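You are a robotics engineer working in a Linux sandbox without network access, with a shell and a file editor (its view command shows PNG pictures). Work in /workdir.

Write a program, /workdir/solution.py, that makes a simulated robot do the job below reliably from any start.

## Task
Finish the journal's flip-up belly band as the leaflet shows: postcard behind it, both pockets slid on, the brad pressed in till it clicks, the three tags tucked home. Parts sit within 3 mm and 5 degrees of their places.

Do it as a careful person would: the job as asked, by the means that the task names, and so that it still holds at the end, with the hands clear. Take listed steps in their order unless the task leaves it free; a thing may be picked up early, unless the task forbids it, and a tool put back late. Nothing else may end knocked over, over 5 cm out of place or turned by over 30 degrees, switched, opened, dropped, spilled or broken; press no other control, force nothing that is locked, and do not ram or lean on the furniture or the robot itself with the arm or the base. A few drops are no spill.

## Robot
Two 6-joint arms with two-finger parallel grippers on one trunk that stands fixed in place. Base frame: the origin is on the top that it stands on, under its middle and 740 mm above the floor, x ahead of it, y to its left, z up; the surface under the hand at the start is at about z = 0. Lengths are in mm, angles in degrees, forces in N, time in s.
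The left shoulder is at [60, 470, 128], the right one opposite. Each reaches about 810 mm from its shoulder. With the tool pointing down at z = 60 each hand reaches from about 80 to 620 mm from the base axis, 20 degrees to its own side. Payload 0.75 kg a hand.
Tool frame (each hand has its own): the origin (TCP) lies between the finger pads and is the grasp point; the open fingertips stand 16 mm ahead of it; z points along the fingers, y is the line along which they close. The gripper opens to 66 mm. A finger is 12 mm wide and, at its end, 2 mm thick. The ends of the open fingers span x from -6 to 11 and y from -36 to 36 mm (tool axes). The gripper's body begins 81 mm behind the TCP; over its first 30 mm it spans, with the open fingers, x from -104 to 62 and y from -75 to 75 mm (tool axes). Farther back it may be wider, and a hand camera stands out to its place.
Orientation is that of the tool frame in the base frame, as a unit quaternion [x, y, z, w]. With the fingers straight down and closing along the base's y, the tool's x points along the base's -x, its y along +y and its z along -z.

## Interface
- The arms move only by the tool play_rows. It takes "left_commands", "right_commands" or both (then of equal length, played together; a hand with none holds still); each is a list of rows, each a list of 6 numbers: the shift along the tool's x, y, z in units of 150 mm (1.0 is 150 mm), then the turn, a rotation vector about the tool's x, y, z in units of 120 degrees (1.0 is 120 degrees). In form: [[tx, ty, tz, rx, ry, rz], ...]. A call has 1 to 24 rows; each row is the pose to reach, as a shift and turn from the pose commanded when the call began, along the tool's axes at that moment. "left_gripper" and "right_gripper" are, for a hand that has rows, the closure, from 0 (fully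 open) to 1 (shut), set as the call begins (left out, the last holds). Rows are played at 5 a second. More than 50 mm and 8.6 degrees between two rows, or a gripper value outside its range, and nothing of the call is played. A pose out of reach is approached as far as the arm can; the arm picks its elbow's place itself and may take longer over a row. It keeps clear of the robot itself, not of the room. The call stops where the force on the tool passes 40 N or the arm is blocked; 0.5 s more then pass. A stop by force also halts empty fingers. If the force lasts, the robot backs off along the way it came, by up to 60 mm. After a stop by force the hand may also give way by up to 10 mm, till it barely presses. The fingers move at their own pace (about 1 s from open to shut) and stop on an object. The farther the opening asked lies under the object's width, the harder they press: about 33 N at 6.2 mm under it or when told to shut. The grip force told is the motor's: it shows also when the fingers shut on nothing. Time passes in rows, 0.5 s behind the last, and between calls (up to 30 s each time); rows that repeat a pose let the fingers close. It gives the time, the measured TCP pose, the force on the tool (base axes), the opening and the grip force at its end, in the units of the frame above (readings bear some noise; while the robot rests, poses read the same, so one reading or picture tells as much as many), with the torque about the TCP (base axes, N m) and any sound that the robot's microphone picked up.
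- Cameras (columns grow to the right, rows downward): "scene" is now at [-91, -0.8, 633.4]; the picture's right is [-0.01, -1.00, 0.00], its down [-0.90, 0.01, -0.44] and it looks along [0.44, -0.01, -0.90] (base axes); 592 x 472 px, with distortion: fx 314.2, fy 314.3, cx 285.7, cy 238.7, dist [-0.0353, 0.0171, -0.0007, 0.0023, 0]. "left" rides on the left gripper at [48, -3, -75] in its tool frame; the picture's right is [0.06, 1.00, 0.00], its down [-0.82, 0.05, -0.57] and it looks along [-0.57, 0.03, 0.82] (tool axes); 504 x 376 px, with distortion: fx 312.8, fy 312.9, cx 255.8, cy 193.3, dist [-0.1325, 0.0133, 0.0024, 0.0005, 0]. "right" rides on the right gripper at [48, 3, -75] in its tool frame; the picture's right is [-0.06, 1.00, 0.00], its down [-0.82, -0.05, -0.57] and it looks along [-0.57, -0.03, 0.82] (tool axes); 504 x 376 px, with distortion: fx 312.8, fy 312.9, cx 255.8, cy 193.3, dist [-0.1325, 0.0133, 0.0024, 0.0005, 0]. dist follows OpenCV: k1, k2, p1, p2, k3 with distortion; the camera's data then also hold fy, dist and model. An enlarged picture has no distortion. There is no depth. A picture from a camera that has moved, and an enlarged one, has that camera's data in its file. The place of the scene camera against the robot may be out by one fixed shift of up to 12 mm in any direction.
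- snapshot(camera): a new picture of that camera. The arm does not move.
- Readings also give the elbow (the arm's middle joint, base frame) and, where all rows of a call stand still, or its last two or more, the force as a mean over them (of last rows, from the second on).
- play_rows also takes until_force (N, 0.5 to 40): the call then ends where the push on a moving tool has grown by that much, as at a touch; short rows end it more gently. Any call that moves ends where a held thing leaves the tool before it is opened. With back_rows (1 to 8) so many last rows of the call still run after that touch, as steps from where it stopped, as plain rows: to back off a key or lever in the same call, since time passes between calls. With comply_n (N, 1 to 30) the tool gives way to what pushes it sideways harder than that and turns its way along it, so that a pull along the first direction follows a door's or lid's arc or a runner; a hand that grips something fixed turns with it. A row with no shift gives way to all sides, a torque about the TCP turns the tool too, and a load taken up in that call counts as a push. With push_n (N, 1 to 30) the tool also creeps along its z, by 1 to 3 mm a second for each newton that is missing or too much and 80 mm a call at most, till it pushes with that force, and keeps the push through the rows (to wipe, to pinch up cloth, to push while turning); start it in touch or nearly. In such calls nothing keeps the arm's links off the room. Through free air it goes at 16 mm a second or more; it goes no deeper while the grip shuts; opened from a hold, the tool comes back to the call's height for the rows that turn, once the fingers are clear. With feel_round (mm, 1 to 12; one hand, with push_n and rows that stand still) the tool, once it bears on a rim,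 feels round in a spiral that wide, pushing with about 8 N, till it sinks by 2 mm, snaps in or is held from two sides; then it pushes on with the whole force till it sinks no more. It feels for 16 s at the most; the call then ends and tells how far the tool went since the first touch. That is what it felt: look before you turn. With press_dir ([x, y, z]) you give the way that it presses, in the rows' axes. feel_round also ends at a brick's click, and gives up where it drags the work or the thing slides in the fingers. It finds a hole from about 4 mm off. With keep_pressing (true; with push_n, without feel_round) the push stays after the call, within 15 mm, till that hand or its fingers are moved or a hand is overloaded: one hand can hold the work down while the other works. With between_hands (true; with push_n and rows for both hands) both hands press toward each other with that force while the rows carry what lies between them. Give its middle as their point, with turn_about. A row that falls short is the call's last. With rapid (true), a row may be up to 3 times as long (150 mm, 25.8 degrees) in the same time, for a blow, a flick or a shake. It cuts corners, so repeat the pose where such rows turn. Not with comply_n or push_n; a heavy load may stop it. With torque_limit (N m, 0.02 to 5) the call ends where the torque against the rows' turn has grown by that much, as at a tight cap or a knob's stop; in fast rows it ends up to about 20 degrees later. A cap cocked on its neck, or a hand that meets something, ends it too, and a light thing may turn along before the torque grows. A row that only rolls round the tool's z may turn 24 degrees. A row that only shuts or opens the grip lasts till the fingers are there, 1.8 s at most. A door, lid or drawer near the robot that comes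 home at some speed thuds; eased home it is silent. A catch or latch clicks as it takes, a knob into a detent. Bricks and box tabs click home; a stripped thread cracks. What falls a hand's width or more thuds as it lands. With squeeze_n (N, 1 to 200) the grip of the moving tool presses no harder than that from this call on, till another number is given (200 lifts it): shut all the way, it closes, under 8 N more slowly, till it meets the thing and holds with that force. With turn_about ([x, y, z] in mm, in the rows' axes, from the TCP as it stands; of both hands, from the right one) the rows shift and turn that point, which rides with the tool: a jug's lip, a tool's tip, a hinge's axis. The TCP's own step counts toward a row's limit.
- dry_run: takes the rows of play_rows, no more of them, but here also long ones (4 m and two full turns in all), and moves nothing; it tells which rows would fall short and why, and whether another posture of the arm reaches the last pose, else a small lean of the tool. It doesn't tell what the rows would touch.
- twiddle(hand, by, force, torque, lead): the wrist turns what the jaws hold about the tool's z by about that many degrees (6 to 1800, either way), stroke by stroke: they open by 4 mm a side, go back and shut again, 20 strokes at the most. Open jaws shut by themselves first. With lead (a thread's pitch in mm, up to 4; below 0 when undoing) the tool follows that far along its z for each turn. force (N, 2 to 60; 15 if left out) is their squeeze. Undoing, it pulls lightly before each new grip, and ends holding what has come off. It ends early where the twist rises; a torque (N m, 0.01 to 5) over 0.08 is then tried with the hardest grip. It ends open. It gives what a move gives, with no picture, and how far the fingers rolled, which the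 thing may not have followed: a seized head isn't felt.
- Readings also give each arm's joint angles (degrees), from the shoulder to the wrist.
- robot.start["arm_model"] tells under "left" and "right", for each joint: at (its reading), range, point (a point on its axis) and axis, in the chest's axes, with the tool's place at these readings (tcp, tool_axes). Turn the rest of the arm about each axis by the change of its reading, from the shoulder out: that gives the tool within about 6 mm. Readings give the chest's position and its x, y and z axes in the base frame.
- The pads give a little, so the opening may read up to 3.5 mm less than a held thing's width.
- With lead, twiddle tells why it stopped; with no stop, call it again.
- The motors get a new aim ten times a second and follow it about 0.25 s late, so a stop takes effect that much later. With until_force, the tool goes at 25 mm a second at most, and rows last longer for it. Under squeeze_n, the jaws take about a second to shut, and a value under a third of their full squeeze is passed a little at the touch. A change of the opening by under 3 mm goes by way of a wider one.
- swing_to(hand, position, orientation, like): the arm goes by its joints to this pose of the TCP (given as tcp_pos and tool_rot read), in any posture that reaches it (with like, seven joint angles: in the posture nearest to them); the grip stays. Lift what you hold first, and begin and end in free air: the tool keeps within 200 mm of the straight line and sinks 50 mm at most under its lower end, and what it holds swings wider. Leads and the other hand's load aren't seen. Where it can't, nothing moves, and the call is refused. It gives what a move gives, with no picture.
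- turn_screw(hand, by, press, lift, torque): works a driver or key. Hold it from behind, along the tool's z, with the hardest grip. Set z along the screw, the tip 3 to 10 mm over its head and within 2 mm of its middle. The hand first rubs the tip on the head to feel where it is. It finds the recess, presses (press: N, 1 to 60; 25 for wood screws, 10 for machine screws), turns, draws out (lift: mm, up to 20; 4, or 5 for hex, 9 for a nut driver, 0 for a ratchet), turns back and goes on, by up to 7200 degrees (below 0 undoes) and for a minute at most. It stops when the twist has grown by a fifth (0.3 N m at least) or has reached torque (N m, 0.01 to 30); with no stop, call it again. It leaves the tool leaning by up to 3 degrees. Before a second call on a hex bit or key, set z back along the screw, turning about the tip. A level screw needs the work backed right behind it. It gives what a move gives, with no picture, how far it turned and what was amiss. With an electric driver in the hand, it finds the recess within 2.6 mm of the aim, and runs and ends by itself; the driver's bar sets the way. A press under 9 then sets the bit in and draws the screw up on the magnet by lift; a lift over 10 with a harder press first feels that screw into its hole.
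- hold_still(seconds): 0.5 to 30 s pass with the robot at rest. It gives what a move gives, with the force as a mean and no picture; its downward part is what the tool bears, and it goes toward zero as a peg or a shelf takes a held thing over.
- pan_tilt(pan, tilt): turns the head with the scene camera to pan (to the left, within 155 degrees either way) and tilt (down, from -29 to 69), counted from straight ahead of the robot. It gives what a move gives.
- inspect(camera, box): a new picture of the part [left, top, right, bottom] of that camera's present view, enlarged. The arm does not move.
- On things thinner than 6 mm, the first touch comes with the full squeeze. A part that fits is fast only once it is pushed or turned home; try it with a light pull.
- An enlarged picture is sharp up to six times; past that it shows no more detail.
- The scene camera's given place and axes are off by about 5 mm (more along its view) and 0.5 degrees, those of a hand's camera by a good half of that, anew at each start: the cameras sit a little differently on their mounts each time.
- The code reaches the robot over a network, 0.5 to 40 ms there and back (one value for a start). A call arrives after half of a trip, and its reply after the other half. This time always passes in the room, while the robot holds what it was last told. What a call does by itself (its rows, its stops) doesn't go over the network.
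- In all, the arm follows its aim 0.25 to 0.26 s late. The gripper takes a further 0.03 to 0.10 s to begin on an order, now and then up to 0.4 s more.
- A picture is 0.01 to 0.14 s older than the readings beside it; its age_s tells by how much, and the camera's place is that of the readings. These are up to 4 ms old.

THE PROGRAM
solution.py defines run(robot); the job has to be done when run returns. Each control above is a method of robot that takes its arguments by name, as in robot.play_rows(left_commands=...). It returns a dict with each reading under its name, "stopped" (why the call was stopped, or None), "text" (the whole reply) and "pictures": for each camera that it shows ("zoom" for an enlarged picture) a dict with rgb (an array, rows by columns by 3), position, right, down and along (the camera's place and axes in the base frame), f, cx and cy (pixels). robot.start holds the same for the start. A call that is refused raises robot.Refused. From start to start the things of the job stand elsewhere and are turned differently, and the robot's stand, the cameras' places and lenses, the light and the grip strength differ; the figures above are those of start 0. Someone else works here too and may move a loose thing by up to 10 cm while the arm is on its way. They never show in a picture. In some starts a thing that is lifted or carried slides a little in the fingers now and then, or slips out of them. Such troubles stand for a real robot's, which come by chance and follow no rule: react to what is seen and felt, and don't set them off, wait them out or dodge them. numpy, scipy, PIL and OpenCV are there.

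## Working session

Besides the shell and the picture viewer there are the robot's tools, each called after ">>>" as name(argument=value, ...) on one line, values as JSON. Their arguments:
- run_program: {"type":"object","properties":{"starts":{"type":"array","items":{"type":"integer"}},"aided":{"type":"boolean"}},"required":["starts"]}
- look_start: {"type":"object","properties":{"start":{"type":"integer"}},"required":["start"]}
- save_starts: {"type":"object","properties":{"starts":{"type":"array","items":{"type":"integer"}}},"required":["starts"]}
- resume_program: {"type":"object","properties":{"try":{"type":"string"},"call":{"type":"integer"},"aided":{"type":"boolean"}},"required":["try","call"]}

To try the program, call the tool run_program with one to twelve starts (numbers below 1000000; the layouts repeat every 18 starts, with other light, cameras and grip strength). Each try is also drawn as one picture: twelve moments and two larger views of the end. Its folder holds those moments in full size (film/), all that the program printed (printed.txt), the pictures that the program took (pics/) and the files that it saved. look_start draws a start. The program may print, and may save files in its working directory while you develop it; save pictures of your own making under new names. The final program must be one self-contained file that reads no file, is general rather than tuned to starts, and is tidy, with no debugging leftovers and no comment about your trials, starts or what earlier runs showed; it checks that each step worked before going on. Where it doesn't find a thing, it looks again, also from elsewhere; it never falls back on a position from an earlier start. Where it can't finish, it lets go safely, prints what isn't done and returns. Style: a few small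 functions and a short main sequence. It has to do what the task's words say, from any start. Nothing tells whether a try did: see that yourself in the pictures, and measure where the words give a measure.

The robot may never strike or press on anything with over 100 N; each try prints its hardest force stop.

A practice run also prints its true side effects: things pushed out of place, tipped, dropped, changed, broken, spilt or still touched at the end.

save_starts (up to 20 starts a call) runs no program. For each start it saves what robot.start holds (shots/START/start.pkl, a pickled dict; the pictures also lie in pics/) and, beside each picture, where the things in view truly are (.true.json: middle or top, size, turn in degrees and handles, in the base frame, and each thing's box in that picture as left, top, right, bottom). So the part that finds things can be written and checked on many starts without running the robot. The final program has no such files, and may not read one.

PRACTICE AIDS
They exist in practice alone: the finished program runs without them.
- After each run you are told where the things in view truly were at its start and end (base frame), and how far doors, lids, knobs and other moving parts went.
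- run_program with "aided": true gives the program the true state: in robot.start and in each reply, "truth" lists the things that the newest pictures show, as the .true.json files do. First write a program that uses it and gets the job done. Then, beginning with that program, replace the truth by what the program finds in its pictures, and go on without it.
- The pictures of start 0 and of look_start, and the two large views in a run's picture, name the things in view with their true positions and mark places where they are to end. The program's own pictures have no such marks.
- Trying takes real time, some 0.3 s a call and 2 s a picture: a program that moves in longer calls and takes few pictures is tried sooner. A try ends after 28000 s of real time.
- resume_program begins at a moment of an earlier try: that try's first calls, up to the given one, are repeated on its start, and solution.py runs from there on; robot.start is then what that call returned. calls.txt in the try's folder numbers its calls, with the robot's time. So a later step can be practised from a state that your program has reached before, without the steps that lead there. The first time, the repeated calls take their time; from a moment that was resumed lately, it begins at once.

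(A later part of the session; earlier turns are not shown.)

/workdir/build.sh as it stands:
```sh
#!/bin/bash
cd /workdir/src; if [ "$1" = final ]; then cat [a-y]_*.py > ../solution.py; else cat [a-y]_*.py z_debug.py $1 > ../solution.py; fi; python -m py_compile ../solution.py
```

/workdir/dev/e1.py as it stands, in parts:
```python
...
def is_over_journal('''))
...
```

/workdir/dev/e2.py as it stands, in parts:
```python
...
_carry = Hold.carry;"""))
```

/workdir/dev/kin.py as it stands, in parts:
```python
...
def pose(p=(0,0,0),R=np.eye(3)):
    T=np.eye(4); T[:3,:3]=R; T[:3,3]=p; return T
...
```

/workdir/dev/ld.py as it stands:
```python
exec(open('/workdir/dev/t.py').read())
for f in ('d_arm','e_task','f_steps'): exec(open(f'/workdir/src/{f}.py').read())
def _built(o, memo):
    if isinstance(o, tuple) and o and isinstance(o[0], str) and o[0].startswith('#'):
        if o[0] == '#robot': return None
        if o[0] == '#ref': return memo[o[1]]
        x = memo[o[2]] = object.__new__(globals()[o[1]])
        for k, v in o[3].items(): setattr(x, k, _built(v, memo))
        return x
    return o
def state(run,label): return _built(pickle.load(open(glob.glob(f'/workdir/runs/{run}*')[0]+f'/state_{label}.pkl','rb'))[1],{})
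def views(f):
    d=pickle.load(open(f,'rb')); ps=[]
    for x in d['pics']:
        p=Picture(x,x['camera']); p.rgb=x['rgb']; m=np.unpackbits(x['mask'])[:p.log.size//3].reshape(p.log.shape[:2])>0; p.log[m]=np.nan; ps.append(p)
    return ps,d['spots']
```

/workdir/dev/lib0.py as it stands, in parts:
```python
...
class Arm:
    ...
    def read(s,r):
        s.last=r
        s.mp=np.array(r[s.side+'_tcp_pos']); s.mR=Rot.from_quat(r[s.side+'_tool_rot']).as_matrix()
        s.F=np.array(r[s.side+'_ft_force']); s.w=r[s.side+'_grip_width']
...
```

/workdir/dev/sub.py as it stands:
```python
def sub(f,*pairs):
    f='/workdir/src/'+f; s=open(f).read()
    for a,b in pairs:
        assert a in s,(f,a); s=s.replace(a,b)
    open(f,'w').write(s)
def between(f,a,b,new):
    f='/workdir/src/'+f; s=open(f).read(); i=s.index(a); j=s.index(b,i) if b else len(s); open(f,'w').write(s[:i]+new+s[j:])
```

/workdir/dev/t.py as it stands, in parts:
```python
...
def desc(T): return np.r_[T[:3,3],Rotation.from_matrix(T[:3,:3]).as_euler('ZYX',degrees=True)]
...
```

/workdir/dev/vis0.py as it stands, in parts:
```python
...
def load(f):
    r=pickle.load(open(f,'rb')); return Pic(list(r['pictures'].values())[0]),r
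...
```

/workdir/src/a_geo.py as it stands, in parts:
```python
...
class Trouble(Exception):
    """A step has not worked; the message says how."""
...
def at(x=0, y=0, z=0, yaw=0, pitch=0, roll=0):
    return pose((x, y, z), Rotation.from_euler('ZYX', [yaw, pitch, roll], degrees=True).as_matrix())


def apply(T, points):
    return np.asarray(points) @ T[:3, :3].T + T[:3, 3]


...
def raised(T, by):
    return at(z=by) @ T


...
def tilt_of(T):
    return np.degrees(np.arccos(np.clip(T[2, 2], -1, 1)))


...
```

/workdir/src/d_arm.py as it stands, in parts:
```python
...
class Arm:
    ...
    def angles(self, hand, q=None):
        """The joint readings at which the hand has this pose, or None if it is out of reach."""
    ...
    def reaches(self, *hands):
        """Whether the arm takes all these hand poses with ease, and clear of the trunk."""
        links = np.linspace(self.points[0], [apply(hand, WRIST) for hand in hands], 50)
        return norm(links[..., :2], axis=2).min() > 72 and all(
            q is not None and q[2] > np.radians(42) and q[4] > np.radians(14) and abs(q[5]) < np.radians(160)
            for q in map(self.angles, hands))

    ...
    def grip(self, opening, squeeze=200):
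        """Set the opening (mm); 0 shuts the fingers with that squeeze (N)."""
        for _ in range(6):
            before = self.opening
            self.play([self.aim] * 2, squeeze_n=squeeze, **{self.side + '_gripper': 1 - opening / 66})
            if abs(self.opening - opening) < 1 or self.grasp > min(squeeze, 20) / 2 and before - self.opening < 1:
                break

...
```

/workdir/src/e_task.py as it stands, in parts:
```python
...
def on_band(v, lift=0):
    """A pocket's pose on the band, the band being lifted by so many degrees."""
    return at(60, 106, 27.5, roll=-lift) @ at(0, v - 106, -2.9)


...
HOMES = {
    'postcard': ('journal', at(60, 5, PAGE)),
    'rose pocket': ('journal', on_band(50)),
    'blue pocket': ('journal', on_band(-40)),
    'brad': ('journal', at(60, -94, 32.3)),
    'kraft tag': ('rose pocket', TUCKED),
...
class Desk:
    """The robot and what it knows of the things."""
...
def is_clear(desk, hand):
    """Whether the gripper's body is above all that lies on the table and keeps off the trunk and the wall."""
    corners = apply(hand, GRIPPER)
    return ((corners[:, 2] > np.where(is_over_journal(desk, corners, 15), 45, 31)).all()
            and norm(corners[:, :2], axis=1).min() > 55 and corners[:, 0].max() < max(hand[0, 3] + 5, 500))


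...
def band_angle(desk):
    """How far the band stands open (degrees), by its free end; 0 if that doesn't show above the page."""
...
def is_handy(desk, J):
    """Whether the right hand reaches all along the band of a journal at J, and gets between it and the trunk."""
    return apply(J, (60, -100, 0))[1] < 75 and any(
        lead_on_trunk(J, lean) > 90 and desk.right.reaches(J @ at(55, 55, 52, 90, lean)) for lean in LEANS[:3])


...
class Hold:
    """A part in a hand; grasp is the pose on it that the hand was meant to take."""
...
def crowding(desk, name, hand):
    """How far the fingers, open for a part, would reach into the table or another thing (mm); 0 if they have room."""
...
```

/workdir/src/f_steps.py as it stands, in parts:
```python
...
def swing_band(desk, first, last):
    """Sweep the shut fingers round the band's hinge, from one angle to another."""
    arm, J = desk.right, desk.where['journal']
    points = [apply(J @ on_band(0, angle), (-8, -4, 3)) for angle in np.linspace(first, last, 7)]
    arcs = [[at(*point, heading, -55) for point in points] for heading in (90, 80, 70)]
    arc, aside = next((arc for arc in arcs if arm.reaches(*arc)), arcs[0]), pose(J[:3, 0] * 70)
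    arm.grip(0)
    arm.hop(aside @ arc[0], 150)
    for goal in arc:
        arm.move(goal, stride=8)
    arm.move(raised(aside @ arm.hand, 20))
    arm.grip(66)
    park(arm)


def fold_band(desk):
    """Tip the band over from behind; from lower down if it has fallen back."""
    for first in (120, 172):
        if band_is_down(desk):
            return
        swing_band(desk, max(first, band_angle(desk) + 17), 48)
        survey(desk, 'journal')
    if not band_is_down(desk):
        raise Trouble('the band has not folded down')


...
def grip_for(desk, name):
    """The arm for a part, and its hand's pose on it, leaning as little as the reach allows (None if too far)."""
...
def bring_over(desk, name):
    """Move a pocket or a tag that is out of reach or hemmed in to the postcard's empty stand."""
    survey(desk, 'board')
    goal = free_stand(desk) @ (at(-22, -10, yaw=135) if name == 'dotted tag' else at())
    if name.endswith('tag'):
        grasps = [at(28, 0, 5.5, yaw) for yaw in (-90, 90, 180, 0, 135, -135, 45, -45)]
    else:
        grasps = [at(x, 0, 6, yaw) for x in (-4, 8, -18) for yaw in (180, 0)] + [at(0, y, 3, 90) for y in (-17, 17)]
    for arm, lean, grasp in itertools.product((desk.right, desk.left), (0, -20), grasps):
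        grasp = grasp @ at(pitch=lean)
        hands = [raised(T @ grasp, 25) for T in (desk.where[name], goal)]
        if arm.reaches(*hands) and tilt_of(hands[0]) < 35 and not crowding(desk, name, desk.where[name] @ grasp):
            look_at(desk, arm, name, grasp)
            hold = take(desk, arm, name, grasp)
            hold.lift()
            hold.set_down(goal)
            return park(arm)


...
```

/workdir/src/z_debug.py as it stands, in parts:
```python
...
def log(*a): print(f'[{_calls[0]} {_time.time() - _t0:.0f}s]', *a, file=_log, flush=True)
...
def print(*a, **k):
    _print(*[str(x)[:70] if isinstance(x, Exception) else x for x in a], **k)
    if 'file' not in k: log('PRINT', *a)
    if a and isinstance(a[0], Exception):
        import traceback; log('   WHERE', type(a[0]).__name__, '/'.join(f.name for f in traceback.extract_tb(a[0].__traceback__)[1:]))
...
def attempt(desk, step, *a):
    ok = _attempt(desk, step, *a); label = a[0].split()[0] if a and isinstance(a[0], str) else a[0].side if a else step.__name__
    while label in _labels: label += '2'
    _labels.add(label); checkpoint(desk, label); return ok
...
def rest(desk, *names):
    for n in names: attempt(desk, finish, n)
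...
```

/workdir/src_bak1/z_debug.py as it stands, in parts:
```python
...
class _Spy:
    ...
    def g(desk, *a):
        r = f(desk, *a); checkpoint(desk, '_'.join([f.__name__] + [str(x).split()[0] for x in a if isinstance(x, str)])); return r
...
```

```bash
cd /workdir; for d in runs/*; do n=$(ls $d | wc -l); [ $n -gt 0 ] && echo -n "$(basename $d):$n "; done; echo; wc -c src/*.py; ls -la src src_bak9 | head -40; diff -r src src_bak9; cat src/[a-y]_*.py src/z_debug.py src/x2.py | diff - solution.py && echo same; grep -c cut_up src/c_shapes.py; grep -n "30, 57, 90" src/e_task.py; grep -n "< 53" src/f_steps.py; cat lg.sh st.sh resume.sh; ls shots surv pics | wc -l
```

```text
019_start0:1 027_start0:1 040_start1:234 040_start4:463 041_start0:235 041_start1:233 041_start16:162 041_start5:305 041_start7:151 041_start9:250 042_start1:7 043_start7:58 044_start7:53 045_start16:52 046_start1:98 046_start16:90 046_start3:99 046_start7:113 047_start7:164 048_start1:86 049_start12:184 049_start16:216 049_start2:228 049_start8:152 050_start110:178 050_start111:186 050_start112:162 050_start114:180 050_start115:111 050_start118:81 050_start12:167 050_start121:188 050_start122:212 050_start123:166 050_start8:145 054_start152:1 
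 1884 src/a_geo.py
11311 src/b_vis.py
 5189 src/c_shapes.py
 9621 src/d_arm.py
24945 src/e_task.py
16745 src/f_steps.py
  151 src/x1.py
  102 src/x2.py
  147 src/x3.py
 9728 src/z_debug.py
79823 total
src:
total 116
drwxr-xr-x  2 agent agent  4096 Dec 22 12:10 .
drwxr-xr-x 19 agent agent  4096 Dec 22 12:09 ..
-rw-r--r--  1 agent agent  1884 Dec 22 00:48 a_geo.py
-rw-r--r--  1 agent agent 11311 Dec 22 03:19 b_vis.py
-rw-r--r--  1 agent agent  5189 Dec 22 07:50 c_shapes.py
-rw-r--r--  1 agent agent  9621 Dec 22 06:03 d_arm.py
-rw-r--r--  1 agent agent 24945 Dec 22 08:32 e_task.py
-rw-r--r--  1 agent agent 16745 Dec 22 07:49 f_steps.py
-rw-r--r--  1 agent agent   151 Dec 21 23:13 x1.py
-rw-r--r--  1 agent agent   102 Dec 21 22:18 x2.py
-rw-r--r--  1 agent agent   147 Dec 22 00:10 x3.py
-rw-r--r--  1 agent agent  9728 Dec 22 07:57 z_debug.py

src_bak9:
total 8
drwxr-xr-x  2 agent agent 4096 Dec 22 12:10 .
drwxr-xr-x 19 agent agent 4096 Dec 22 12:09 ..
Only in src: a_geo.py
Only in src: b_vis.py
Only in src: c_shapes.py
Only in src: d_arm.py
Only in src: e_task.py
Only in src: f_steps.py
Only in src: x1.py
Only in src: x2.py
Only in src: x3.py
Only in src: z_debug.py
same
3
173:    for tilt, yaw in [(0, 0), (180, 0), *itertools.product((30, 57, 90, 135), range(0, 360, 45))]:
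240:            if tilt_of(hand) < 53 and is_clear(desk, hand) and arm.reaches(hand, raised(hand, 30)):
#!/bin/bash
# lg.sh RUN [from-call] [to-call] [pattern] : compact log
awk -v n=${2:-0} -v m=${3:-99999} '{c=substr($1,2)+0} c>=n && c<=m' $(ls -d /workdir/runs/$1* | head -1)/log.txt | grep -E "${4:-.}" | sed 's/  */ /g; s/\[ /[/g; s/ pic[0-9]*//; s/ [0-9]*s\]/]/; s/\. / /g; s/\.\]/]/g; s/ button tag//' | cut -c1-130
#!/bin/bash
# st.sh RUN from to : steps
awk -v a=$2 -v b=$3 '$1>=a && $1<=b' $(ls -d /workdir/runs/$1* | head -1)/steps.txt | sed 's/  */ /g; s/\[ /[/g; s/glide\/step/./; s/dq.*//' | cut -c1-150
#!/bin/bash
# resume.sh RUN LABEL extra.py : solution.py that goes on (go_on(desk) in extra.py) from that checkpoint
cd /workdir; ./build.sh $3
python - "$1" "$2" <<'PY'
import sys,glob,base64,pickle
f=glob.glob(f'/workdir/runs/{sys.argv[1]}*/state_{sys.argv[2]}.pkl')[0]; b=open(f,'rb').read()
open('/workdir/solution.py','a').write(f"\n_STATE = {base64.b64encode(b)!r}\n"); print(f.split('/')[3], 'call', pickle.loads(b)[0])
PY
222
```

```bash
cd /workdir; cp src/*.py src_bak9/; find runs -name 'fit*.pkl' -delete; du -sh runs dev shots surv; ls shots/0 shots/8; cat > dev/fake.py <<'EOF'
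exec(open('/workdir/dev/ld.py').read())
class Fake:
    Refused=RuntimeError
    def __init__(s,n): s.start=pickle.load(open(f'/workdir/shots/{n}/start.pkl','rb'))
def fake(n=0): return Desk(Fake(n))
EOF
cat > dev/sw.py <<'EOF'
exec(open('/workdir/dev/fake.py').read())
desk=fake(8); arm=desk.right
def ok(H): return 'R' if arm.reaches(H) else 'r' if arm.angles(H) is not None else '.'
for x,y,yaw in ((273,110,-63),(247,94,-61),(284,76,-93),(277,91,-78),(330,100,-90),(250,70,-106)):
    J=at(x,y,0,yaw); print(x,y,yaw,is_handy(desk,J))
    for first in (120,151,172):
        for v in (-4,30):
            pts=[apply(J @ on_band(0, a), (-8, v, 3)) for a in np.linspace(first,48,4)]
            out=[]
            for heading in (90,80,70,60,50):
                arc=[at(*p,heading,-55) for p in pts]; A=pose(J[:3,0]*70)@arc[0]
                out.append(ok(raised(A,150-A[2,3]))+ok(A)+' '+''.join(map(ok,arc)))
            print('  ',first,v,pts[0].round(),' | '.join(out))
EOF
python dev/sw.py
```

```text
112M	runs
3.0M	dev
76M	shots
107M	surv
shots/0:
pics
start.pkl

shots/8:
pics
start.pkl
273 110 -63 True
   120 -4 [440. 137. 123.] RR rRRR | RR RRRR | RR RRRr | RR RRrr | RR RRRR
   120 30 [425. 129.  93.] RR RRRR | RR RRRR | RR RRRr | Rr Rrrr | Rr RRRR
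   151 -4 [477. 155.  81.] .r .RRR | rR rRRR | RR rRRr | RR RRRr | RR RRRR
   151 30 [450. 142.  64.] RR rRRR | RR RRRR | RR RRRr | RR RRrr | Rr RRRR
   172 -4 [488. 161.  43.] .. .rRR | .r .RRR | rR rRRr | RR rRRr | RR rRRR
   172 30 [458. 146.  38.] rR rRRR | RR RRRR | RR RRRr | Rr RRrr | Rr RRRR
247 94 -61 False
   120 -4 [413. 127. 123.] RR RRRR | RR RRRR | RR RRrr | RR RRrr | RR RRRR
   120 30 [398. 118.  93.] RR RRRR | RR RRRR | RR RRrr | Rr rrrr | Rr RRRR
   151 -4 [449. 147.  81.] rR rRRR | RR RRRR | RR RRRr | RR RRrr | RR RRRR
   151 30 [423. 132.  64.] RR RRRR | RR RRRR | RR RRrr | Rr rrrr | Rr RRRR
   172 -4 [460. 153.  43.] rR .RRR | RR rRRR | RR RRRr | RR RRRr | Rr RRRR
   172 30 [431. 136.  38.] RR RRRR | RR RRRR | RR RRrr | Rr rrrr | Rr RRRR
284 76 -93 True
   120 -4 [442.  16. 123.] RR RRRR | RR RRRR | RR RRRr | RR rrrr | rr rrrR
   120 30 [425.  17.  93.] RR RRRR | RR RRRR | RR RRRr | Rr rrrr | rr rrrr
   151 -4 [483.  13.  81.] RR RRRR | RR RRRR | RR RRRr | RR Rrrr | rr rrrR
   151 30 [454.  15.  64.] RR RRRR | RR RRRR | RR RRRr | RR rrrr | rr rrrr
   172 -4 [496.  13.  43.] RR RRRR | RR RRRR | RR RRRr | RR rRrr | Rr rrrR
   172 30 [462.  15.  38.] RR RRRR | RR RRRR | RR RRRr | RR rrrr | rr rrrr
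277 91 -78 False
   120 -4 [445.  74. 123.] RR RRRR | RR RRRR | RR RRRr | RR Rrrr | rr RRRR
   120 30 [429.  70.  93.] RR RRRR | RR RRRR | RR RRrr | Rr rrrr | rr rrrr
   151 -4 [486.  82.  81.] RR RRRR | RR RRRR | RR RRRr | RR RRrr | Rr RRRR
   151 30 [457.  76.  64.] RR RRRR | RR RRRR | RR RRRr | Rr rrrr | Rr rrrr
   172 -4 [498.  85.  43.] RR RRRR | RR RRRR | RR RRRr | RR RRrr | Rr rRRR
   172 30 [465.  78.  38.] RR RRRR | RR RRRR | RR RRRr | Rr rrrr | Rr rrrr
330 100 -90 False
   120 -4 [491.  48. 123.] RR RRRR | RR RRRR | RR RRRr | RR RRrr | Rr RRrr
   120 30 [474.  48.  93.] RR RRRR | RR RRRR | RR RRRR | RR Rrrr | rr rrrr
   151 -4 [532.  48.  81.] RR rRRR | RR RRRR | RR RRRr | RR RRRr | Rr RRRr
   151 30 [503.  48.  64.] RR RRRR | RR RRRR | RR RRRR | RR RRrr | Rr rrrr
   172 -4 [545.  48.  43.] RR rRRR | RR RRRR | RR RRRr | RR RRRr | Rr rRRr
   172 30 [511.  48.  38.] RR RRRR | RR RRRR | RR RRRR | RR RRrr | Rr rrrr
250 70 -106 False
   120 -4 [391. -24. 123.] RR RRRR | RR RRRR | RR RRrr | rr rrrr | rr rrRR
   120 30 [374. -20.  93.] RR RRRR | RR RRRR | RR RRrr | rr rrrr | rr rrrR
   151 -4 [430. -36.  81.] RR RRRR | RR RRRR | RR RRrr | RR rrrr | rr rrrR
   151 30 [402. -28.  64.] RR RRRR | RR RRRR | RR RRrr | RR rrrr | rr rrrR
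   172 -4 [442. -39.  43.] RR RRRR | RR RRRR | RR RRRr | RR Rrrr | rr rrrR
   172 30 [410. -30.  38.] RR RRRR | RR RRRR | RR RRrr | RR rrrr | rr rrrR
```

```bash
cd /workdir/dev; cat > /tmp/e6.py <<'EOF'
exec(open('/workdir/dev/sub.py').read())
sub('f_steps.py',("""    points = [apply(J @ on_band(0, angle), (-8, -4, 3)) for angle in np.linspace(first, last, 7)]
    arcs = [[at(*point, heading, -55) for point in points] for heading in (90, 80, 70)]
    arc, aside = next((arc for arc in arcs if arm.reaches(*arc)), arcs[0]), pose(J[:3, 0] * 70)
""","""    arcs = [[at(*apply(J @ on_band(v, angle), (-8, 0, 3)), heading, -55) for angle in np.linspace(first, last, 7)]
            for heading in (90, 80, 70) for v in (-4, 28)]
    arc, aside = max(arcs, key=lambda arc: sum(map(arm.reaches, arc))), pose(J[:3, 0] * 70)
"""),
("""        swing_band(desk, max(first, band_angle(desk) + 17), 48)
""","""        angle = band_angle(desk)
        swing_band(desk, max(first, angle + 19) if angle < 120 else 172, 48)
"""),
("""(desk.right, desk.left), (0, -20), grasps):
        grasp = grasp @ at(pitch=lean)
        hands = [raised(T @ grasp, 25) for T in (desk.where[name], goal)]
        if arm.reaches(*hands) and tilt_of(hands[0]) < 35 and not crowding(desk, name, desk.where[name] @ grasp):
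""","""(desk.right, desk.left), (0, -20, 20, 35), grasps):
        grasp = grasp @ at(pitch=lean)
        hand = desk.where[name] @ grasp
        if (arm.reaches(raised(hand, 25), raised(goal @ grasp, 25)) and tilt_of(hand) < 35
                and not crowding(desk, name, hand)):
"""))
EOF
python /tmp/e6.py; cat > lean.py <<'EOF'
exec(open('/workdir/dev/fake.py').read())
desk=fake(7); desk.where={'journal':at(246,67,0,-95),'board':at(250,-205,0,-90)}; J=desk.where['journal']; name='blue pocket'
class Got(Exception): pass
survey=lambda *a:None
def look_at(desk,arm,name,grasp): raise Got(arm.side[0]+str(desc(grasp).round().astype(int)[[0,1,3,4]].tolist())+('' if is_clear(desk,desk.where[name]@grasp) else '!'))
def test(T):
    desk.where[name]=J@T; g=grip_for(desk,name)[1]
    if g is not None and not crowding(desk,name,desk.where[name]@g): return 'direct'
    try: bring_over(desk,name)
    except Got as e: return str(e)
    return 'NONE'
for u in (40,60,90,115):
    print('near edge',u,[test(at(u,-114,22,roll=t)@at(0,28-22/np.sin(np.radians(t)))) for t in (25,31,37,45)])
    print('table',u,[test(at(u,v,0)) for v in (-149,-160,-175)])
    print('on cover',u,[test(at(u,-120,4,roll=4)@at(0,-23))])
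for v in (-110,-80,-40):
    print('right edge',v,[test(at(116.5,v,22,pitch=t)@at(22/np.sin(np.radians(t))-29)) for t in (25,31,37,45)])
    print('page',v,[test(at(u,v,z,pitch=t)) for u,z,t in ((104,22,0),(90,26,8),(75,28.3,0),(60,28.3,0))])
EOF
python lean.py
```

```text
near edge 40 ['r[0, 17, 90, 20]', 'r[0, 17, 90, 20]', 'r[0, -17, 90, 35]', 'r[0, -17, 90, 35]!']
table 40 ['direct', 'direct', 'r[0, 17, 90, 0]!']
on cover 40 ['direct']
near edge 60 ['r[0, 17, 90, 20]!', 'r[0, 17, 90, 20]!', 'r[0, -17, 90, 35]!', 'r[0, -17, 90, 35]!']
table 60 ['direct', 'direct', 'r[0, 17, 90, 0]!']
on cover 60 ['direct']
near edge 90 ['r[0, 17, 90, 20]!', 'r[0, 17, 90, 20]!', 'r[0, -17, 90, 35]!', 'r[0, 17, 90, 35]']
table 90 ['direct', 'direct', 'r[0, 17, 90, 0]!']
on cover 90 ['direct']
near edge 115 ['r[0, -17, 90, 20]!', 'r[0, 17, 90, 20]!', 'r[0, 17, 90, 20]!', 'r[0, -17, 90, 35]!']
table 115 ['direct', 'direct', 'r[8, 0, 180, 0]!']
on cover 115 ['direct']
right edge -110 ['r[-4, 0, 180, 0]', 'r[-4, 0, 180, 0]', 'r[-4, 0, 180, 20]', 'r[-4, 0, 180, 20]']
page -110 ['direct', 'direct', 'direct', 'direct']
right edge -80 ['r[-4, 0, 180, 0]', 'r[-4, 0, 180, 0]', 'r[-4, 0, 180, 20]', 'r[-4, 0, 180, 20]']
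page -80 ['direct', 'direct', 'direct', 'direct']
right edge -40 ['r[-4, 0, 180, 0]', 'r[-4, 0, 180, 0]', 'r[-4, 0, 180, 20]', 'r[-4, 0, 180, 20]']
page -40 ['direct', 'direct', 'direct', 'direct']
```

```bash
cd /workdir; cat > src/x6.py <<'EOF'

PLANT = {'rose pocket': [(90, -85), (91, -125), None, None]}
_ca2 = Hold.carry
def _ca3(self, goal):
    todo = PLANT.get(self.name)
    if todo and _sys._getframe(1).f_code.co_name != 'set_down':
        uv = todo.pop(0); arm = self.arm; rng = np.random.default_rng(int(abs(arm.hand[0, 3]) * 1000))
        if uv is None: uv = rng.uniform((55, -150), (135, -70)) if self.name != 'brad' else rng.uniform((62, -120), (130, -75))
        J = self.desk.where['journal']; g = goal.copy(); g[:2, 3] = apply(J, (*uv, 0))[:2]
        _carry(self, g); arm.grip(66); self.desk.where[self.name], self.desk.hold = self.pose, None
        raise Trouble(f'PLANT {self.name} at {np.round(uv)}')
    _ca2(self, goal)
Hold.carry = _ca3
_home = HOMES['brad']; _pfb2 = plan_for_brad
def plan_for_brad(desk, T):
    r = _pfb2(desk, T)
    if HOMES['brad'] is not _home and is_over_journal(desk, r[3][:3, 3]): HOMES['brad'] = _home; log('PLANTED brad')
    return r
def _run(robot):
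    desk = Desk(robot)
    attempt(desk, get_ready); attempt(desk, calibrate, desk.left); attempt(desk, calibrate, desk.right)
    rest(desk, 'postcard', 'band')
    for name in ('rose pocket', 'brad'):
        if name == 'brad': HOMES['brad'] = ('journal', at(111, -82, 29, pitch=180)); PLANT['brad'] = [None] * 2
        while True:
            n = len(PLANT[name])
            if attempt(desk, finish, name) or len(PLANT[name]) == n: break
        if name not in desk.laid: print('FAILED', name)
EOF
./build.sh x6.py
```

```text
(no output)
```

>>> run_program(starts=[241,244,250,242,253,255], aided=true)

```text
start 241: the program ran to its end; ended at 1585 s after 1178 calls; force stops 0; side effects: none; picture: runs/065_start241/film.png
truly, at the start (base frame, mm): open journal middle [223.0, 71.0, 14.0], turned -95.0 degrees; fern postcard middle [168.0, -175.0, 20.0], turned -90.0 degrees; rose pocket middle [330.0, -145.0, 20.0], turned -90.0 degrees; blue pocket middle [250.0, -145.0, 20.0], turned -90.0 degrees; kraft button tag middle [344.0, -250.0, 20.0], turned -90.0 degrees; striped button tag middle [286.0, -250.0, 20.0], turned -90.0 degrees; dotted button tag middle [228.0, -250.0, 20.0], turned -90.0 degrees; brass brad middle [142.0, -238.0, 19.0], turned 175.0 degrees; belly band middle [335.0, 1.0, 132.0], turned to 97.0 degrees (shut 0.0, open 150.0); ephemera board middle [250.0, -205.0, 10.0], turned -90.0 degrees; belly band leaflet middle [504.0, 215.0, 133.0], turned -90.0 degrees
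truly, at the end (base frame, mm): open journal middle [260.0, 102.0, 14.0], turned -98.0 degrees; fern postcard middle [257.0, 42.0, 27.0], turned -98.0 degrees; rose pocket middle [301.0, 36.0, 29.0], turned -98.0 degrees; blue pocket middle [249.0, -146.0, 20.0], turned -90.0 degrees; kraft button tag middle [344.0, -251.0, 20.0], turned -90.0 degrees; striped button tag middle [286.0, -251.0, 20.0], turned -90.0 degrees; dotted button tag middle [228.0, -251.0, 20.0], turned -90.0 degrees; brass brad middle [101.0, 6.0, 8.0], turned -120.0 degrees; pink toddler t-shirt middle [288.0, 555.0, 23.0]; ephemera board middle [249.0, -206.0, 10.0], turned -90.0 degrees; belly band leaflet middle [504.0, 215.0, 133.0], turned -90.0 degrees; belly band middle [251.0, 43.0, 28.0], turned to -0.0 degrees (shut 0.0, open 150.0)
truly, parts that move: belly band turns from 0 (shut) to 150 (open) degrees: 97 at the start, -0 to 101.3 on the way, -0 at the end
PLANT rose pocket at [ 90 -85]
PLANT rose pocket at [  91 -125]
PLANT rose pocket at [ 118. -127.]
the right arm was stopped (out of reach)
the right arm was stopped (out of reach)
the right arm was stopped (out of reach)
PLANT rose pocket at [  71. -121.]
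PLANT brad at [ 109. -107.]
the right hand has met something
the right hand has met something
the brad is not to be seen
the brad is not to be seen
the brad is not to be seen
the brad is not to be seen
the brad is not to be seen
the brad is not to be seen
the right hand has met something
the right hand has met something
the fingers do not get down to the brad
FAILED brad
END fern -0.2,0.4,0,0; rose -0.3,-0.2,0,0; blue -; brass -; kraft -; striped -; dotted - calls 1177

start 244: the program ran to its end; ended at 1936 s after 1625 calls; force stops 0; side effects: none; picture: runs/065_start244/film.png
truly, at the start (base frame, mm): open journal middle [217.0, 77.0, 14.0], turned -98.0 degrees; fern postcard middle [168.0, -175.0, 20.0], turned -90.0 degrees; rose pocket middle [330.0, -145.0, 20.0], turned -90.0 degrees; blue pocket middle [250.0, -145.0, 20.0], turned -90.0 degrees; kraft button tag middle [344.0, -250.0, 20.0], turned -90.0 degrees; striped button tag middle [286.0, -250.0, 20.0], turned -90.0 degrees; dotted button tag middle [228.0, -250.0, 20.0], turned -90.0 degrees; brass brad middle [182.0, -258.0, 19.0], turned 65.0 degrees; belly band middle [324.0, 2.0, 132.0], turned to 97.0 degrees (shut 0.0, open 150.0); belly band leaflet middle [500.0, 240.0, 133.0], turned -82.0 degrees; ephemera board middle [250.0, -205.0, 10.0], turned -90.0 degrees
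truly, at the end (base frame, mm): open journal middle [254.0, 106.0, 14.0], turned -97.0 degrees; fern postcard middle [251.0, 45.0, 27.0], turned -97.0 degrees; rose pocket middle [298.0, 41.0, 29.0], turned -97.0 degrees; blue pocket middle [251.0, -144.0, 20.0], turned -90.0 degrees; kraft button tag middle [345.0, -249.0, 20.0], turned -90.0 degrees; striped button tag middle [287.0, -249.0, 20.0], turned -90.0 degrees; dotted button tag middle [229.0, -249.0, 20.0], turned -90.0 degrees; brass brad middle [168.0, -171.0, 23.0], turned -144.0 degrees; pink toddler t-shirt middle [288.0, 556.0, 23.0]; ephemera board middle [251.0, -204.0, 10.0], turned -90.0 degrees; belly band leaflet middle [502.0, 245.0, 133.0], turned -82.0 degrees; belly band middle [246.0, 46.0, 28.0], turned to -0.0 degrees (shut 0.0, open 150.0)
truly, parts that move: belly band turns from 0 (shut) to 150 (open) degrees: 97 at the start, -0 to 150 on the way, -0 at the end
PLANT rose pocket at [ 90 -85]
PLANT rose pocket at [  91 -125]
PLANT rose pocket at [102. -73.]
PLANT rose pocket at [108. -81.]
the brad cannot be turned upright
the brad cannot be turned upright
the brad cannot be turned upright
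the brad cannot be turned upright
the brad cannot be turned upright
the brad cannot be turned upright
FAILED brad
END fern 0.9,-0.5,0,0; rose -0.8,1.6,0,0; blue -; brass -; kraft -; striped -; dotted - calls 1624

start 250: the program ran to its end; ended at 1390 s after 1158 calls; force stops 0; side effects: none; picture: runs/065_start250/film.png
truly, at the start (base frame, mm): open journal middle [225.0, 76.0, 14.0], turned -106.0 degrees; fern postcard middle [178.0, -186.0, 20.0], turned -87.0 degrees; rose pocket middle [338.0, -147.0, 20.0], turned -87.0 degrees; blue pocket middle [258.0, -151.0, 20.0], turned -87.0 degrees; kraft button tag middle [358.0, -251.0, 20.0], turned -87.0 degrees; striped button tag middle [300.0, -254.0, 20.0], turned -87.0 degrees; dotted button tag middle [244.0, -256.0, 20.0], turned -84.0 degrees; brass brad middle [220.0, -297.0, 19.0], turned -138.0 degrees; belly band middle [322.0, -13.0, 132.0], turned to 97.0 degrees (shut 0.0, open 150.0); ephemera board middle [262.0, -211.0, 10.0], turned -87.0 degrees; belly band leaflet middle [514.0, 260.0, 133.0], turned -87.0 degrees
truly, at the end (base frame, mm): open journal middle [257.0, 56.0, 14.0], turned -103.0 degrees; fern postcard middle [247.0, -4.0, 27.0], turned -103.0 degrees; rose pocket middle [292.0, -14.0, 29.0], turned -103.0 degrees; blue pocket middle [262.0, -159.0, 20.0], turned -86.0 degrees; kraft button tag middle [363.0, -257.0, 20.0], turned -86.0 degrees; striped button tag middle [305.0, -261.0, 20.0], turned -86.0 degrees; dotted button tag middle [249.0, -264.0, 20.0], turned -82.0 degrees; brass brad middle [152.0, 19.0, 29.0], turned 79.0 degrees; pink toddler t-shirt middle [288.0, 555.0, 23.0]; ephemera board middle [266.0, -219.0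, 10.0], turned -86.0 degrees; belly band leaflet middle [514.0, 260.0, 133.0], turned -87.0 degrees
truly, parts that move: belly band turns from 0 (shut) to 150 (open) degrees: 97 at the start, -0 to 100.8 on the way, -0 at the end
PLANT rose pocket at [ 90 -85]
the fingers do not get down to the rose pocket
the fingers do not get down to the rose pocket
the fingers do not get down to the rose pocket
PLANT rose pocket at [  91 -125]
PLANT rose pocket at [ 104. -120.]
PLANT rose pocket at [  60. -139.]
PLANT brad at [ 127. -108.]
the right hand has met something
the brad is not where it was
the fingers do not get down to the brad
the right hand has met something
the right hand has met something
PLANT brad at [125. -80.]
the fingers do not get down to the brad
END fern 0.7,-1.2,0,0; rose 0.3,-0.2,0,0; blue -; brass -0.3,0.0,0,0; kraft -; striped -; dotted - calls 1157

start 242: the program ran to its end; ended at 931 s after 775 calls; force stops 0; side effects: none; picture: runs/065_start242/film.png
truly, at the start (base frame, mm): open journal middle [247.0, 94.0, 14.0], turned -61.0 degrees; fern postcard middle [181.0, -182.0, 20.0], turned -88.0 degrees; rose pocket middle [341.0, -146.0, 20.0], turned -88.0 degrees; blue pocket middle [261.0, -149.0, 20.0], turned -88.0 degrees; kraft button tag middle [359.0, -251.0, 20.0], turned -88.0 degrees; striped button tag middle [301.0, -253.0, 20.0], turned -88.0 degrees; dotted button tag middle [243.0, -255.0, 20.0], turned -88.0 degrees; brass brad middle [173.0, -282.0, 20.0], turned -88.0 degrees; belly band middle [378.0, 98.0, 132.0], turned to 97.0 degrees (shut 0.0, open 150.0); belly band leaflet middle [525.0, 260.0, 133.0], turned -90.0 degrees; ephemera board middle [264.0, -209.0, 10.0], turned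 -88.0 degrees
truly, at the end (base frame, mm): open journal middle [253.0, 85.0, 14.0], turned -61.0 degrees; fern postcard middle [287.0, 35.0, 27.0], turned -61.0 degrees; rose pocket middle [326.0, 57.0, 29.0], turned -61.0 degrees; blue pocket middle [261.0, -150.0, 20.0], turned -88.0 degrees; kraft button tag middle [358.0, -252.0, 20.0], turned -88.0 degrees; striped button tag middle [300.0, -254.0, 20.0], turned -88.0 degrees; dotted button tag middle [242.0, -255.0, 20.0], turned -88.0 degrees; brass brad middle [200.0, -13.0, 29.0], turned 30.0 degrees; pink toddler t-shirt middle [288.0, 555.0, 23.0]; ephemera board middle [262.0, -210.0, 10.0], turned -88.0 degrees; belly band leaflet middle [525.0, 260.0, 133.0], turned -90.0 degrees
truly, parts that move: belly band turns from 0 (shut) to 150 (open) degrees: 97 at the start, -0 to 97.3 on the way, -0 at the end
PLANT rose pocket at [ 90 -85]
PLANT rose pocket at [  91 -125]
PLANT rose pocket at [ 108. -140.]
PLANT rose pocket at [ 101. -101.]
the right arm was stopped (out of reach)
PLANT brad at [ 71. -90.]
PLANT brad at [  63. -105.]
END fern 0.2,0.5,0,0; rose -0.1,0.3,0,0; blue -; brass 0.0,0.1,0,0; kraft -; striped -; dotted - calls 774

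start 253: the program ran to its end; ended at 1189 s after 977 calls; force stops 0; side effects: none; picture: runs/065_start253/film.png
truly, at the start (base frame, mm): open journal middle [245.0, 65.0, 14.0], turned -91.0 degrees; fern postcard middle [168.0, -175.0, 20.0], turned -90.0 degrees; rose pocket middle [330.0, -145.0, 20.0], turned -90.0 degrees; blue pocket middle [250.0, -145.0, 20.0], turned -90.0 degrees; kraft button tag middle [344.0, -250.0, 20.0], turned -90.0 degrees; striped button tag middle [286.0, -250.0, 20.0], turned -90.0 degrees; dotted button tag middle [228.0, -250.0, 20.0], turned -90.0 degrees; brass brad middle [157.0, -275.0, 20.0], turned -90.0 degrees; belly band middle [361.0, 4.0, 132.0], turned to 97.0 degrees (shut 0.0, open 150.0); belly band leaflet middle [507.0, 172.0, 133.0], turned -91.0 degrees; ephemera board middle [250.0, -205.0, 10.0], turned -90.0 degrees
truly, at the end (base frame, mm): open journal middle [261.0, 74.0, 14.0], turned -92.0 degrees; fern postcard middle [263.0, 14.0, 27.0], turned -93.0 degrees; rose pocket middle [308.0, 12.0, 29.0], turned -93.0 degrees; blue pocket middle [250.0, -145.0, 20.0], turned -90.0 degrees; kraft button tag middle [344.0, -250.0, 20.0], turned -90.0 degrees; striped button tag middle [286.0, -250.0, 20.0], turned -90.0 degrees; dotted button tag middle [228.0, -250.0, 20.0], turned -90.0 degrees; brass brad middle [165.0, 18.0, 29.0], turned -2.0 degrees; pink toddler t-shirt middle [288.0, 555.0, 23.0]; ephemera board middle [250.0, -205.0, 10.0], turned -90.0 degrees; belly band leaflet middle [507.0, 172.0, 133.0], turned -91.0 degrees; belly band middle [258.0, 14.0, 28.0], turned to -0.0 degrees (shut 0.0, open 150.0)
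truly, parts that move: belly band turns from 0 (shut) to 150 (open) degrees: 97 at the start, -0 to 97.7 on the way, -0 at the end
PLANT rose pocket at [ 90 -85]
PLANT rose pocket at [  91 -125]
the right arm was stopped (out of reach)
PLANT rose pocket at [ 71. -76.]
PLANT rose pocket at [ 71. -75.]
the right arm was stopped (out of reach)
the brad cannot be turned upright
PLANT brad at [ 79. -91.]
PLANT brad at [  98. -104.]
the right hand has met something
END fern -0.1,-0.9,0,-1; rose 0.3,-0.9,0,-1; blue -; brass -0.7,0.0,0,0; kraft -; striped -; dotted - calls 976

start 255: the program ran to its end; ended at 1011 s after 880 calls; force stops 0; side effects: none; picture: runs/065_start255/film.png
truly, at the start (base frame, mm): open journal middle [274.0, 80.0, 14.0], turned -85.0 degrees; fern postcard middle [219.0, -150.0, 20.0], turned -90.0 degrees; rose pocket middle [381.0, -120.0, 20.0], turned -90.0 degrees; blue pocket middle [301.0, -120.0, 20.0], turned -90.0 degrees; kraft button tag middle [395.0, -225.0, 20.0], turned -90.0 degrees; striped button tag middle [337.0, -225.0, 20.0], turned -90.0 degrees; dotted button tag middle [279.0, -225.0, 20.0], turned -90.0 degrees; brass brad middle [232.0, -266.0, 19.0], turned -118.0 degrees; belly band middle [395.0, 30.0, 132.0], turned to 97.0 degrees (shut 0.0, open 150.0); belly band leaflet middle [554.0, 190.0, 133.0], turned -90.0 degrees; ephemera board middle [301.0, -180.0, 10.0], turned -90.0 degrees
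truly, at the end (base frame, mm): open journal middle [286.0, 86.0, 14.0], turned -84.0 degrees; fern postcard middle [297.0, 26.0, 27.0], turned -84.0 degrees; rose pocket middle [343.0, 32.0, 29.0], turned -84.0 degrees; blue pocket middle [301.0, -120.0, 20.0], turned -90.0 degrees; kraft button tag middle [395.0, -225.0, 20.0], turned -90.0 degrees; striped button tag middle [337.0, -225.0, 20.0], turned -90.0 degrees; dotted button tag middle [279.0, -225.0, 20.0], turned -90.0 degrees; brass brad middle [199.0, 16.0, 29.0], turned -7.0 degrees; pink toddler t-shirt middle [338.0, 555.0, 23.0]; ephemera board middle [301.0, -180.0, 10.0], turned -90.0 degrees; belly band leaflet middle [554.0, 190.0, 133.0], turned -90.0 degrees
truly, parts that move: belly band turns from 0 (shut) to 150 (open) degrees: 97 at the start, -0 to 98.9 on the way, -0 at the end
PLANT rose pocket at [ 90 -85]
PLANT rose pocket at [  91 -125]
PLANT rose pocket at [ 116. -141.]
PLANT rose pocket at [ 116. -129.]
the right arm was stopped (stopped in row 9 (right hand): the held thi
PLANT brad at [125. -76.]
PLANT brad at [ 69. -93.]
END fern 0.8,-0.3,0,0; rose -0.3,1.0,0,0; blue -; brass 0.5,0.2,0,0; kraft -; striped -; dotted - calls 879
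```

```bash
cd /workdir; ./lg.sh 065_start244 0 175 'PRINT|WHERE|ANGLE|true (open|belly band)|NOTE|CHECK' | head -50; ./st.sh 065_start244 0 150 | cut -c1-110 | grep -v ' \. at'
```

```text
[24] CHECKPOINT get_ready
[38] CHECKPOINT left
[52] CHECKPOINT right
[58] true open journal [216.0, 156.0, 14.0] -98.0 0 [0.0, 28.0]
[58] true belly band [386.0, 71.0, 101.0] 135.7
[62] true open journal [216.0, 162.0, 14.0] -98.0 0 [0.0, 28.0]
[62] true belly band [401.0, 75.0, 80.0] 150.0
[74] true open journal [210.0, 111.0, 14.0] -97.0 0 [0.0, 28.0]
[79] true belly band [396.0, 28.0, 80.0] 150.0
[86] true open journal [251.0, 102.0, 14.0] -97.0 0 [0.0, 28.0]
[91] ANGLE 0 true 150.0 11100000000000000000000000111001000000000000
[107] true belly band [437.0, 18.0, 80.0] 150.0
[150] CHECKPOINT postcard
[154] ANGLE 0 true 150.0 11110001001010000000000000101001110000000000
[171] ANGLE 0 true 150.0 11100000001010000000000000100111110000000000
2 l get_ready/swing_away at [191. 399.6 250.1 -29.9 -0. -0.5] w 66.2 g 0 F [1.7 -1.9 3.6]
3 l swing_away/move at [189.3 401.1 249.2 -30.1 -0.2 -0.5] w 66.2 g 0 F [2.5 -1. 2.6]
5 r get_ready/swing_away at [190.2 -429.5 251.9 29.8 0.2 0.3] w 65.9 g 0 F [1.6 1.2 2.7]
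6 r swing_away/move at [188.6 -430.8 250. 30.1 0.2 0.2] w 65.9 g 0 F [1.9 -0.1 3.8]
25 l calibrate/move at [157.5 139.6 149.2 -53.3 0.1 0.1] w 66.2 g 0 F [-0.7 3.6 -0.9]
30 l calibrate/move at [200.4 161.1 112.2 -98.3 -15.1 0.2] w 66.2 g 0 F [1.6 -3. 1. ]
33 l calibrate/move at [126.8 144.3 88.9 -8.5 -0. 0.3] w 66.2 g 0 F [-1. 4.9 -1. ]
36 l park/move at [189.4 400.7 247.9 -30. 0.2 -0.6] w 66.2 g 0 F [-0.2 -0.3 -3.1]
39 r calibrate/move at [141.3 17.6 149. 36.4 -0. -0.7] w 65.9 g 0 F [-0.9 -6.6 -2. ]
44 r calibrate/move at [174.3 -17.2 109.3 81.6 -14.7 -0.3] w 65.9 g 0 F [1.8 5.1 0.6]
47 r calibrate/move at [110.9 21.9 88.3 -8.3 -0.5 -0.2] w 65.9 g 0 F [-0.6 -6. -0.8]
50 r park/move at [189.9 -429. 247.5 30.2 -0.3 0.3] w 65.9 g 0 F [0.3 1.2 -2.5]
55 l push_journal/grip at [189.1 400.9 251.3 -30. -0.5 -0.6] w 0.1 g 22 F [1.4 -1.1 0.8]
56 l hop/move at [77.6 90.8 96.4 -117.9 -32.5 -0.1] w 0.1 g 23 F [-0.1 3.7 -0.9]
57 l hop/move at [79.7 88.2 42.8 -118.2 -33.2 0.1] w 0.1 g 22 F [1. -0.7 1.8]
59 l park/move at [78.7 90.6 74.7 -118.6 -33.2 0.3] w 0.1 g 22 F [-0.6 0.6 -2.3]
60 l park/move at [187.5 399.6 248.2 -30.1 0.2 -1. ] w 0.1 g 22 F [-1.8 0.6 -3.3]
61 l push_journal/grip at [187.8 400. 248.7 -30.1 0.3 -0.7] w 66.3 g 0 F [-0.7 1.5 -1.6]
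64 l push_journal/grip at [188.3 400. 248.3 -30.1 0.6 -0.8] w 0.0 g 24 F [-2.4 -0.3 -2.3]
65 l hop/move at [233.9 289. 99.1 -118.1 -33.9 -0.2] w 0.0 g 23 F [-2.3 1. -0.2]
66 l hop/move at [235.2 289.1 42.1 -117.9 -33.5 0.1] w 0.0 g 24 F [0.2 0.9 1.6]
68 l push_journal/move at [235.7 288.1 12.9 -118.2 -33.8 0.3] w 0.0 g 23 F [0.8 -0.7 2. ]
69 l push_journal/move at [225.2 223.5 11.1 -118.1 -33.2 -0.1] w 0.0 g 23 F [-1.7 5.4 1.6]
70 l push_journal/move at [227.3 236.3 12.2 -118.1 -33.5 0.1] w 0.0 g 24 F [3.3 -2.7 -2.1]
71 l park/move at [226.3 237. 74.6 -118.5 -33.6 0.1] w 0.0 g 23 F [-1.1 0.3 -3.4]
72 l park/move at [189.3 400.6 248.2 -29.9 0.4 -0.5] w 0.0 g 24 F [-1.4 0. -2.2]
73 l push_journal/grip at [189.7 401. 248.5 -29.8 0.3 -0.4] w 65.9 g 0 F [-0.7 -0.1 -0.9]
76 l push_journal/grip at [189.6 401. 248.8 -29.8 0.4 -0.4] w 0.0 g 25 F [-1.6 1. -1.5]
77 l hop/move at [71.8 123. 97.9 -118.4 -32.5 0.2] w 0.0 g 25 F [-0.9 3.5 0.1]
78 l hop/move at [71.3 120. 43.3 -118.3 -32.9 0.1] w 0.0 g 25 F [0.6 -0.2 2.5]
80 l push_journal/move at [73. 120. 11.1 -118. -32.9 0.2] w 0.0 g 25 F [1.7 -0.7 1.8]
81 l push_journal/move at [128.4 110.8 14.1 -118.7 -33.3 -0.1] w 0.0 g 25 F [-8.1 3.3 7.3]
82 l push_journal/move at [116.4 111.4 13.5 -118.5 -33.3 -0.2] w 0.0 g 25 F [3.1 -2.8 -1.3]
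83 l park/move at [116. 112.5 74.3 -118.5 -33.2 -0.3] w 0.0 g 25 F [-0.7 0.7 -3.6]
84 l park/move at [188.5 399.2 248. -30.1 0.6 -0.5] w 0.0 g 25 F [-2.7 0.8 -2.7]
85 l push_journal/grip at [188.9 399.5 248.4 -29.8 0.5 -0.4] w 66.2 g 0 F [-1.3 1.2 -2.5]
92 r swing_band/grip at [189. -429.4 250.9 30.2 -0.9 0.4] w 0.0 g 22 F [1.3 0.5 0.9]
93 r hop/move at [259.9 -33.7 146.5 90.1 -54.7 -0.3] w 0.0 g 22 F [-2.5 -3.1 -0.3]
94 r hop/move at [259.4 -32.5 96.5 89.9 -54.8 -0.1] w 0.0 g 22 F [1.4 -0.3 0.8]
95 r swing_band/move at [267.2 37. 96.7 90. -54.5 -0.1] w 0.0 g 22 F [-2.3 -3.6 0.6]
96 r swing_band/move at [276.9 36.7 106.7 90.1 -54.5 -0.2] w 0.0 g 22 F [-1. 0.3 -1.6]
97 r swing_band/move at [289. 35.2 115.8 90.4 -54.7 -0.6] w 0.0 g 22 F [-0.4 -0.4 -1.7]
98 r swing_band/move at [302.4 33.3 126.8 90.5 -55.1 -0.6] w 0.0 g 22 F [-2.3 -2.1 -0.8]
99 r swing_band/move at [316. 31.2 130. 90.2 -54.5 -0.1] w 0.0 g 23 F [-3.8 -2.8 -0.1]
100 r swing_band/move at [331.3 29.6 134.7 90.1 -54.5 -0.1] w 0.0 g 22 F [-2.2 -3.3 0. ]
101 r swing_band/move at [345.8 28.2 136.6 90.4 -54.7 -0.4] w 0.0 g 22 F [-3.6 -2.9 0.2]
102 r swing_band/move at [337.8 -40.2 156. 90.7 -54.5 -0.5] w 0.0 g 22 F [2.7 3.4 -0.9]
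103 r swing_band/grip at [337.7 -40.3 156. 90.7 -54.5 -0.5] w 65.9 g 0 F [2.6 3.5 -2. ]
104 r park/move at [189.5 -428.3 250.1 30.3 -0.4 0.8] w 65.9 g 0 F [-0.1 0.2 -3.3]
105 r hop/move at [166.9 -154.6 73.9 90. -14.7 -0.1] w 65.9 g 0 F [-1. -3.9 0.2]
106 r hop/move at [166.7 -154.7 68.4 90.2 -15. 0.1] w 65.9 g 0 F [-0.4 1.3 1.6]
108 r take/move at [168.3 -146.8 36.8 89.5 -14.9 -0.2] w 65.9 g 0 F [0.7 0.5 2.4]
110 r take/grip at [167.5 -146.9 36.2 89.6 -14.9 -0.1] w 28.2 g 0 F [-0.1 0. 1.7]
116 r take/grip at [168.6 -141.7 19.4 89.4 -15.6 -0.4] w 13.8 g 12 F [-0.3 -0.8 3.5]
117 r take/grip at [168.6 -141.8 19.4 89.4 -15.5 -0.4] w 13.8 g 13 F [-0.9 -2.4 3.9]
121 r lift/move at [169.4 -141.9 42.9 89.3 -15.7 -0.8] w 13.8 g 12 F [0.4 -0.9 -3.9]
123 r hop/move at [255.6 74.3 46.3 82.6 -16.1 0.6] w 13.8 g 12 F [-2.8 -6.6 -0.6]
136 r release/grip at [254. 73.2 27.5 82.4 -15.7 -0.7] w 27.8 g 0 F [2.2 5.9 0.3]
137 r release/move at [253.3 73.6 53.2 82.3 -16. -0.5] w 27.8 g 0 F [0.2 0. -3.1]
138 r release/grip at [254.2 74.5 56. 82.3 -16.2 -0.7] w 65.9 g 0 F [0.6 0.1 -1. ]
139 r park/move at [253.5 75.1 76.1 82.4 -16.5 -0.6] w 65.9 g 0 F [-0.1 0.1 -2.8]
141 r park/move at [190.1 -428.5 249.6 30.4 -0.6 0.5] w 65.9 g 0 F [0.3 0.4 -2.8]
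146 r hop/move at [253. 60. 76.5 82.7 -15. 0. ] w 65.9 g 0 F [-1.4 -5.4 -1. ]
150 r park/move at [191.7 -426.8 249.6 30.5 -0.6 0.7] w 65.9 g 0 F [0.2 0.8 -1.7]
```

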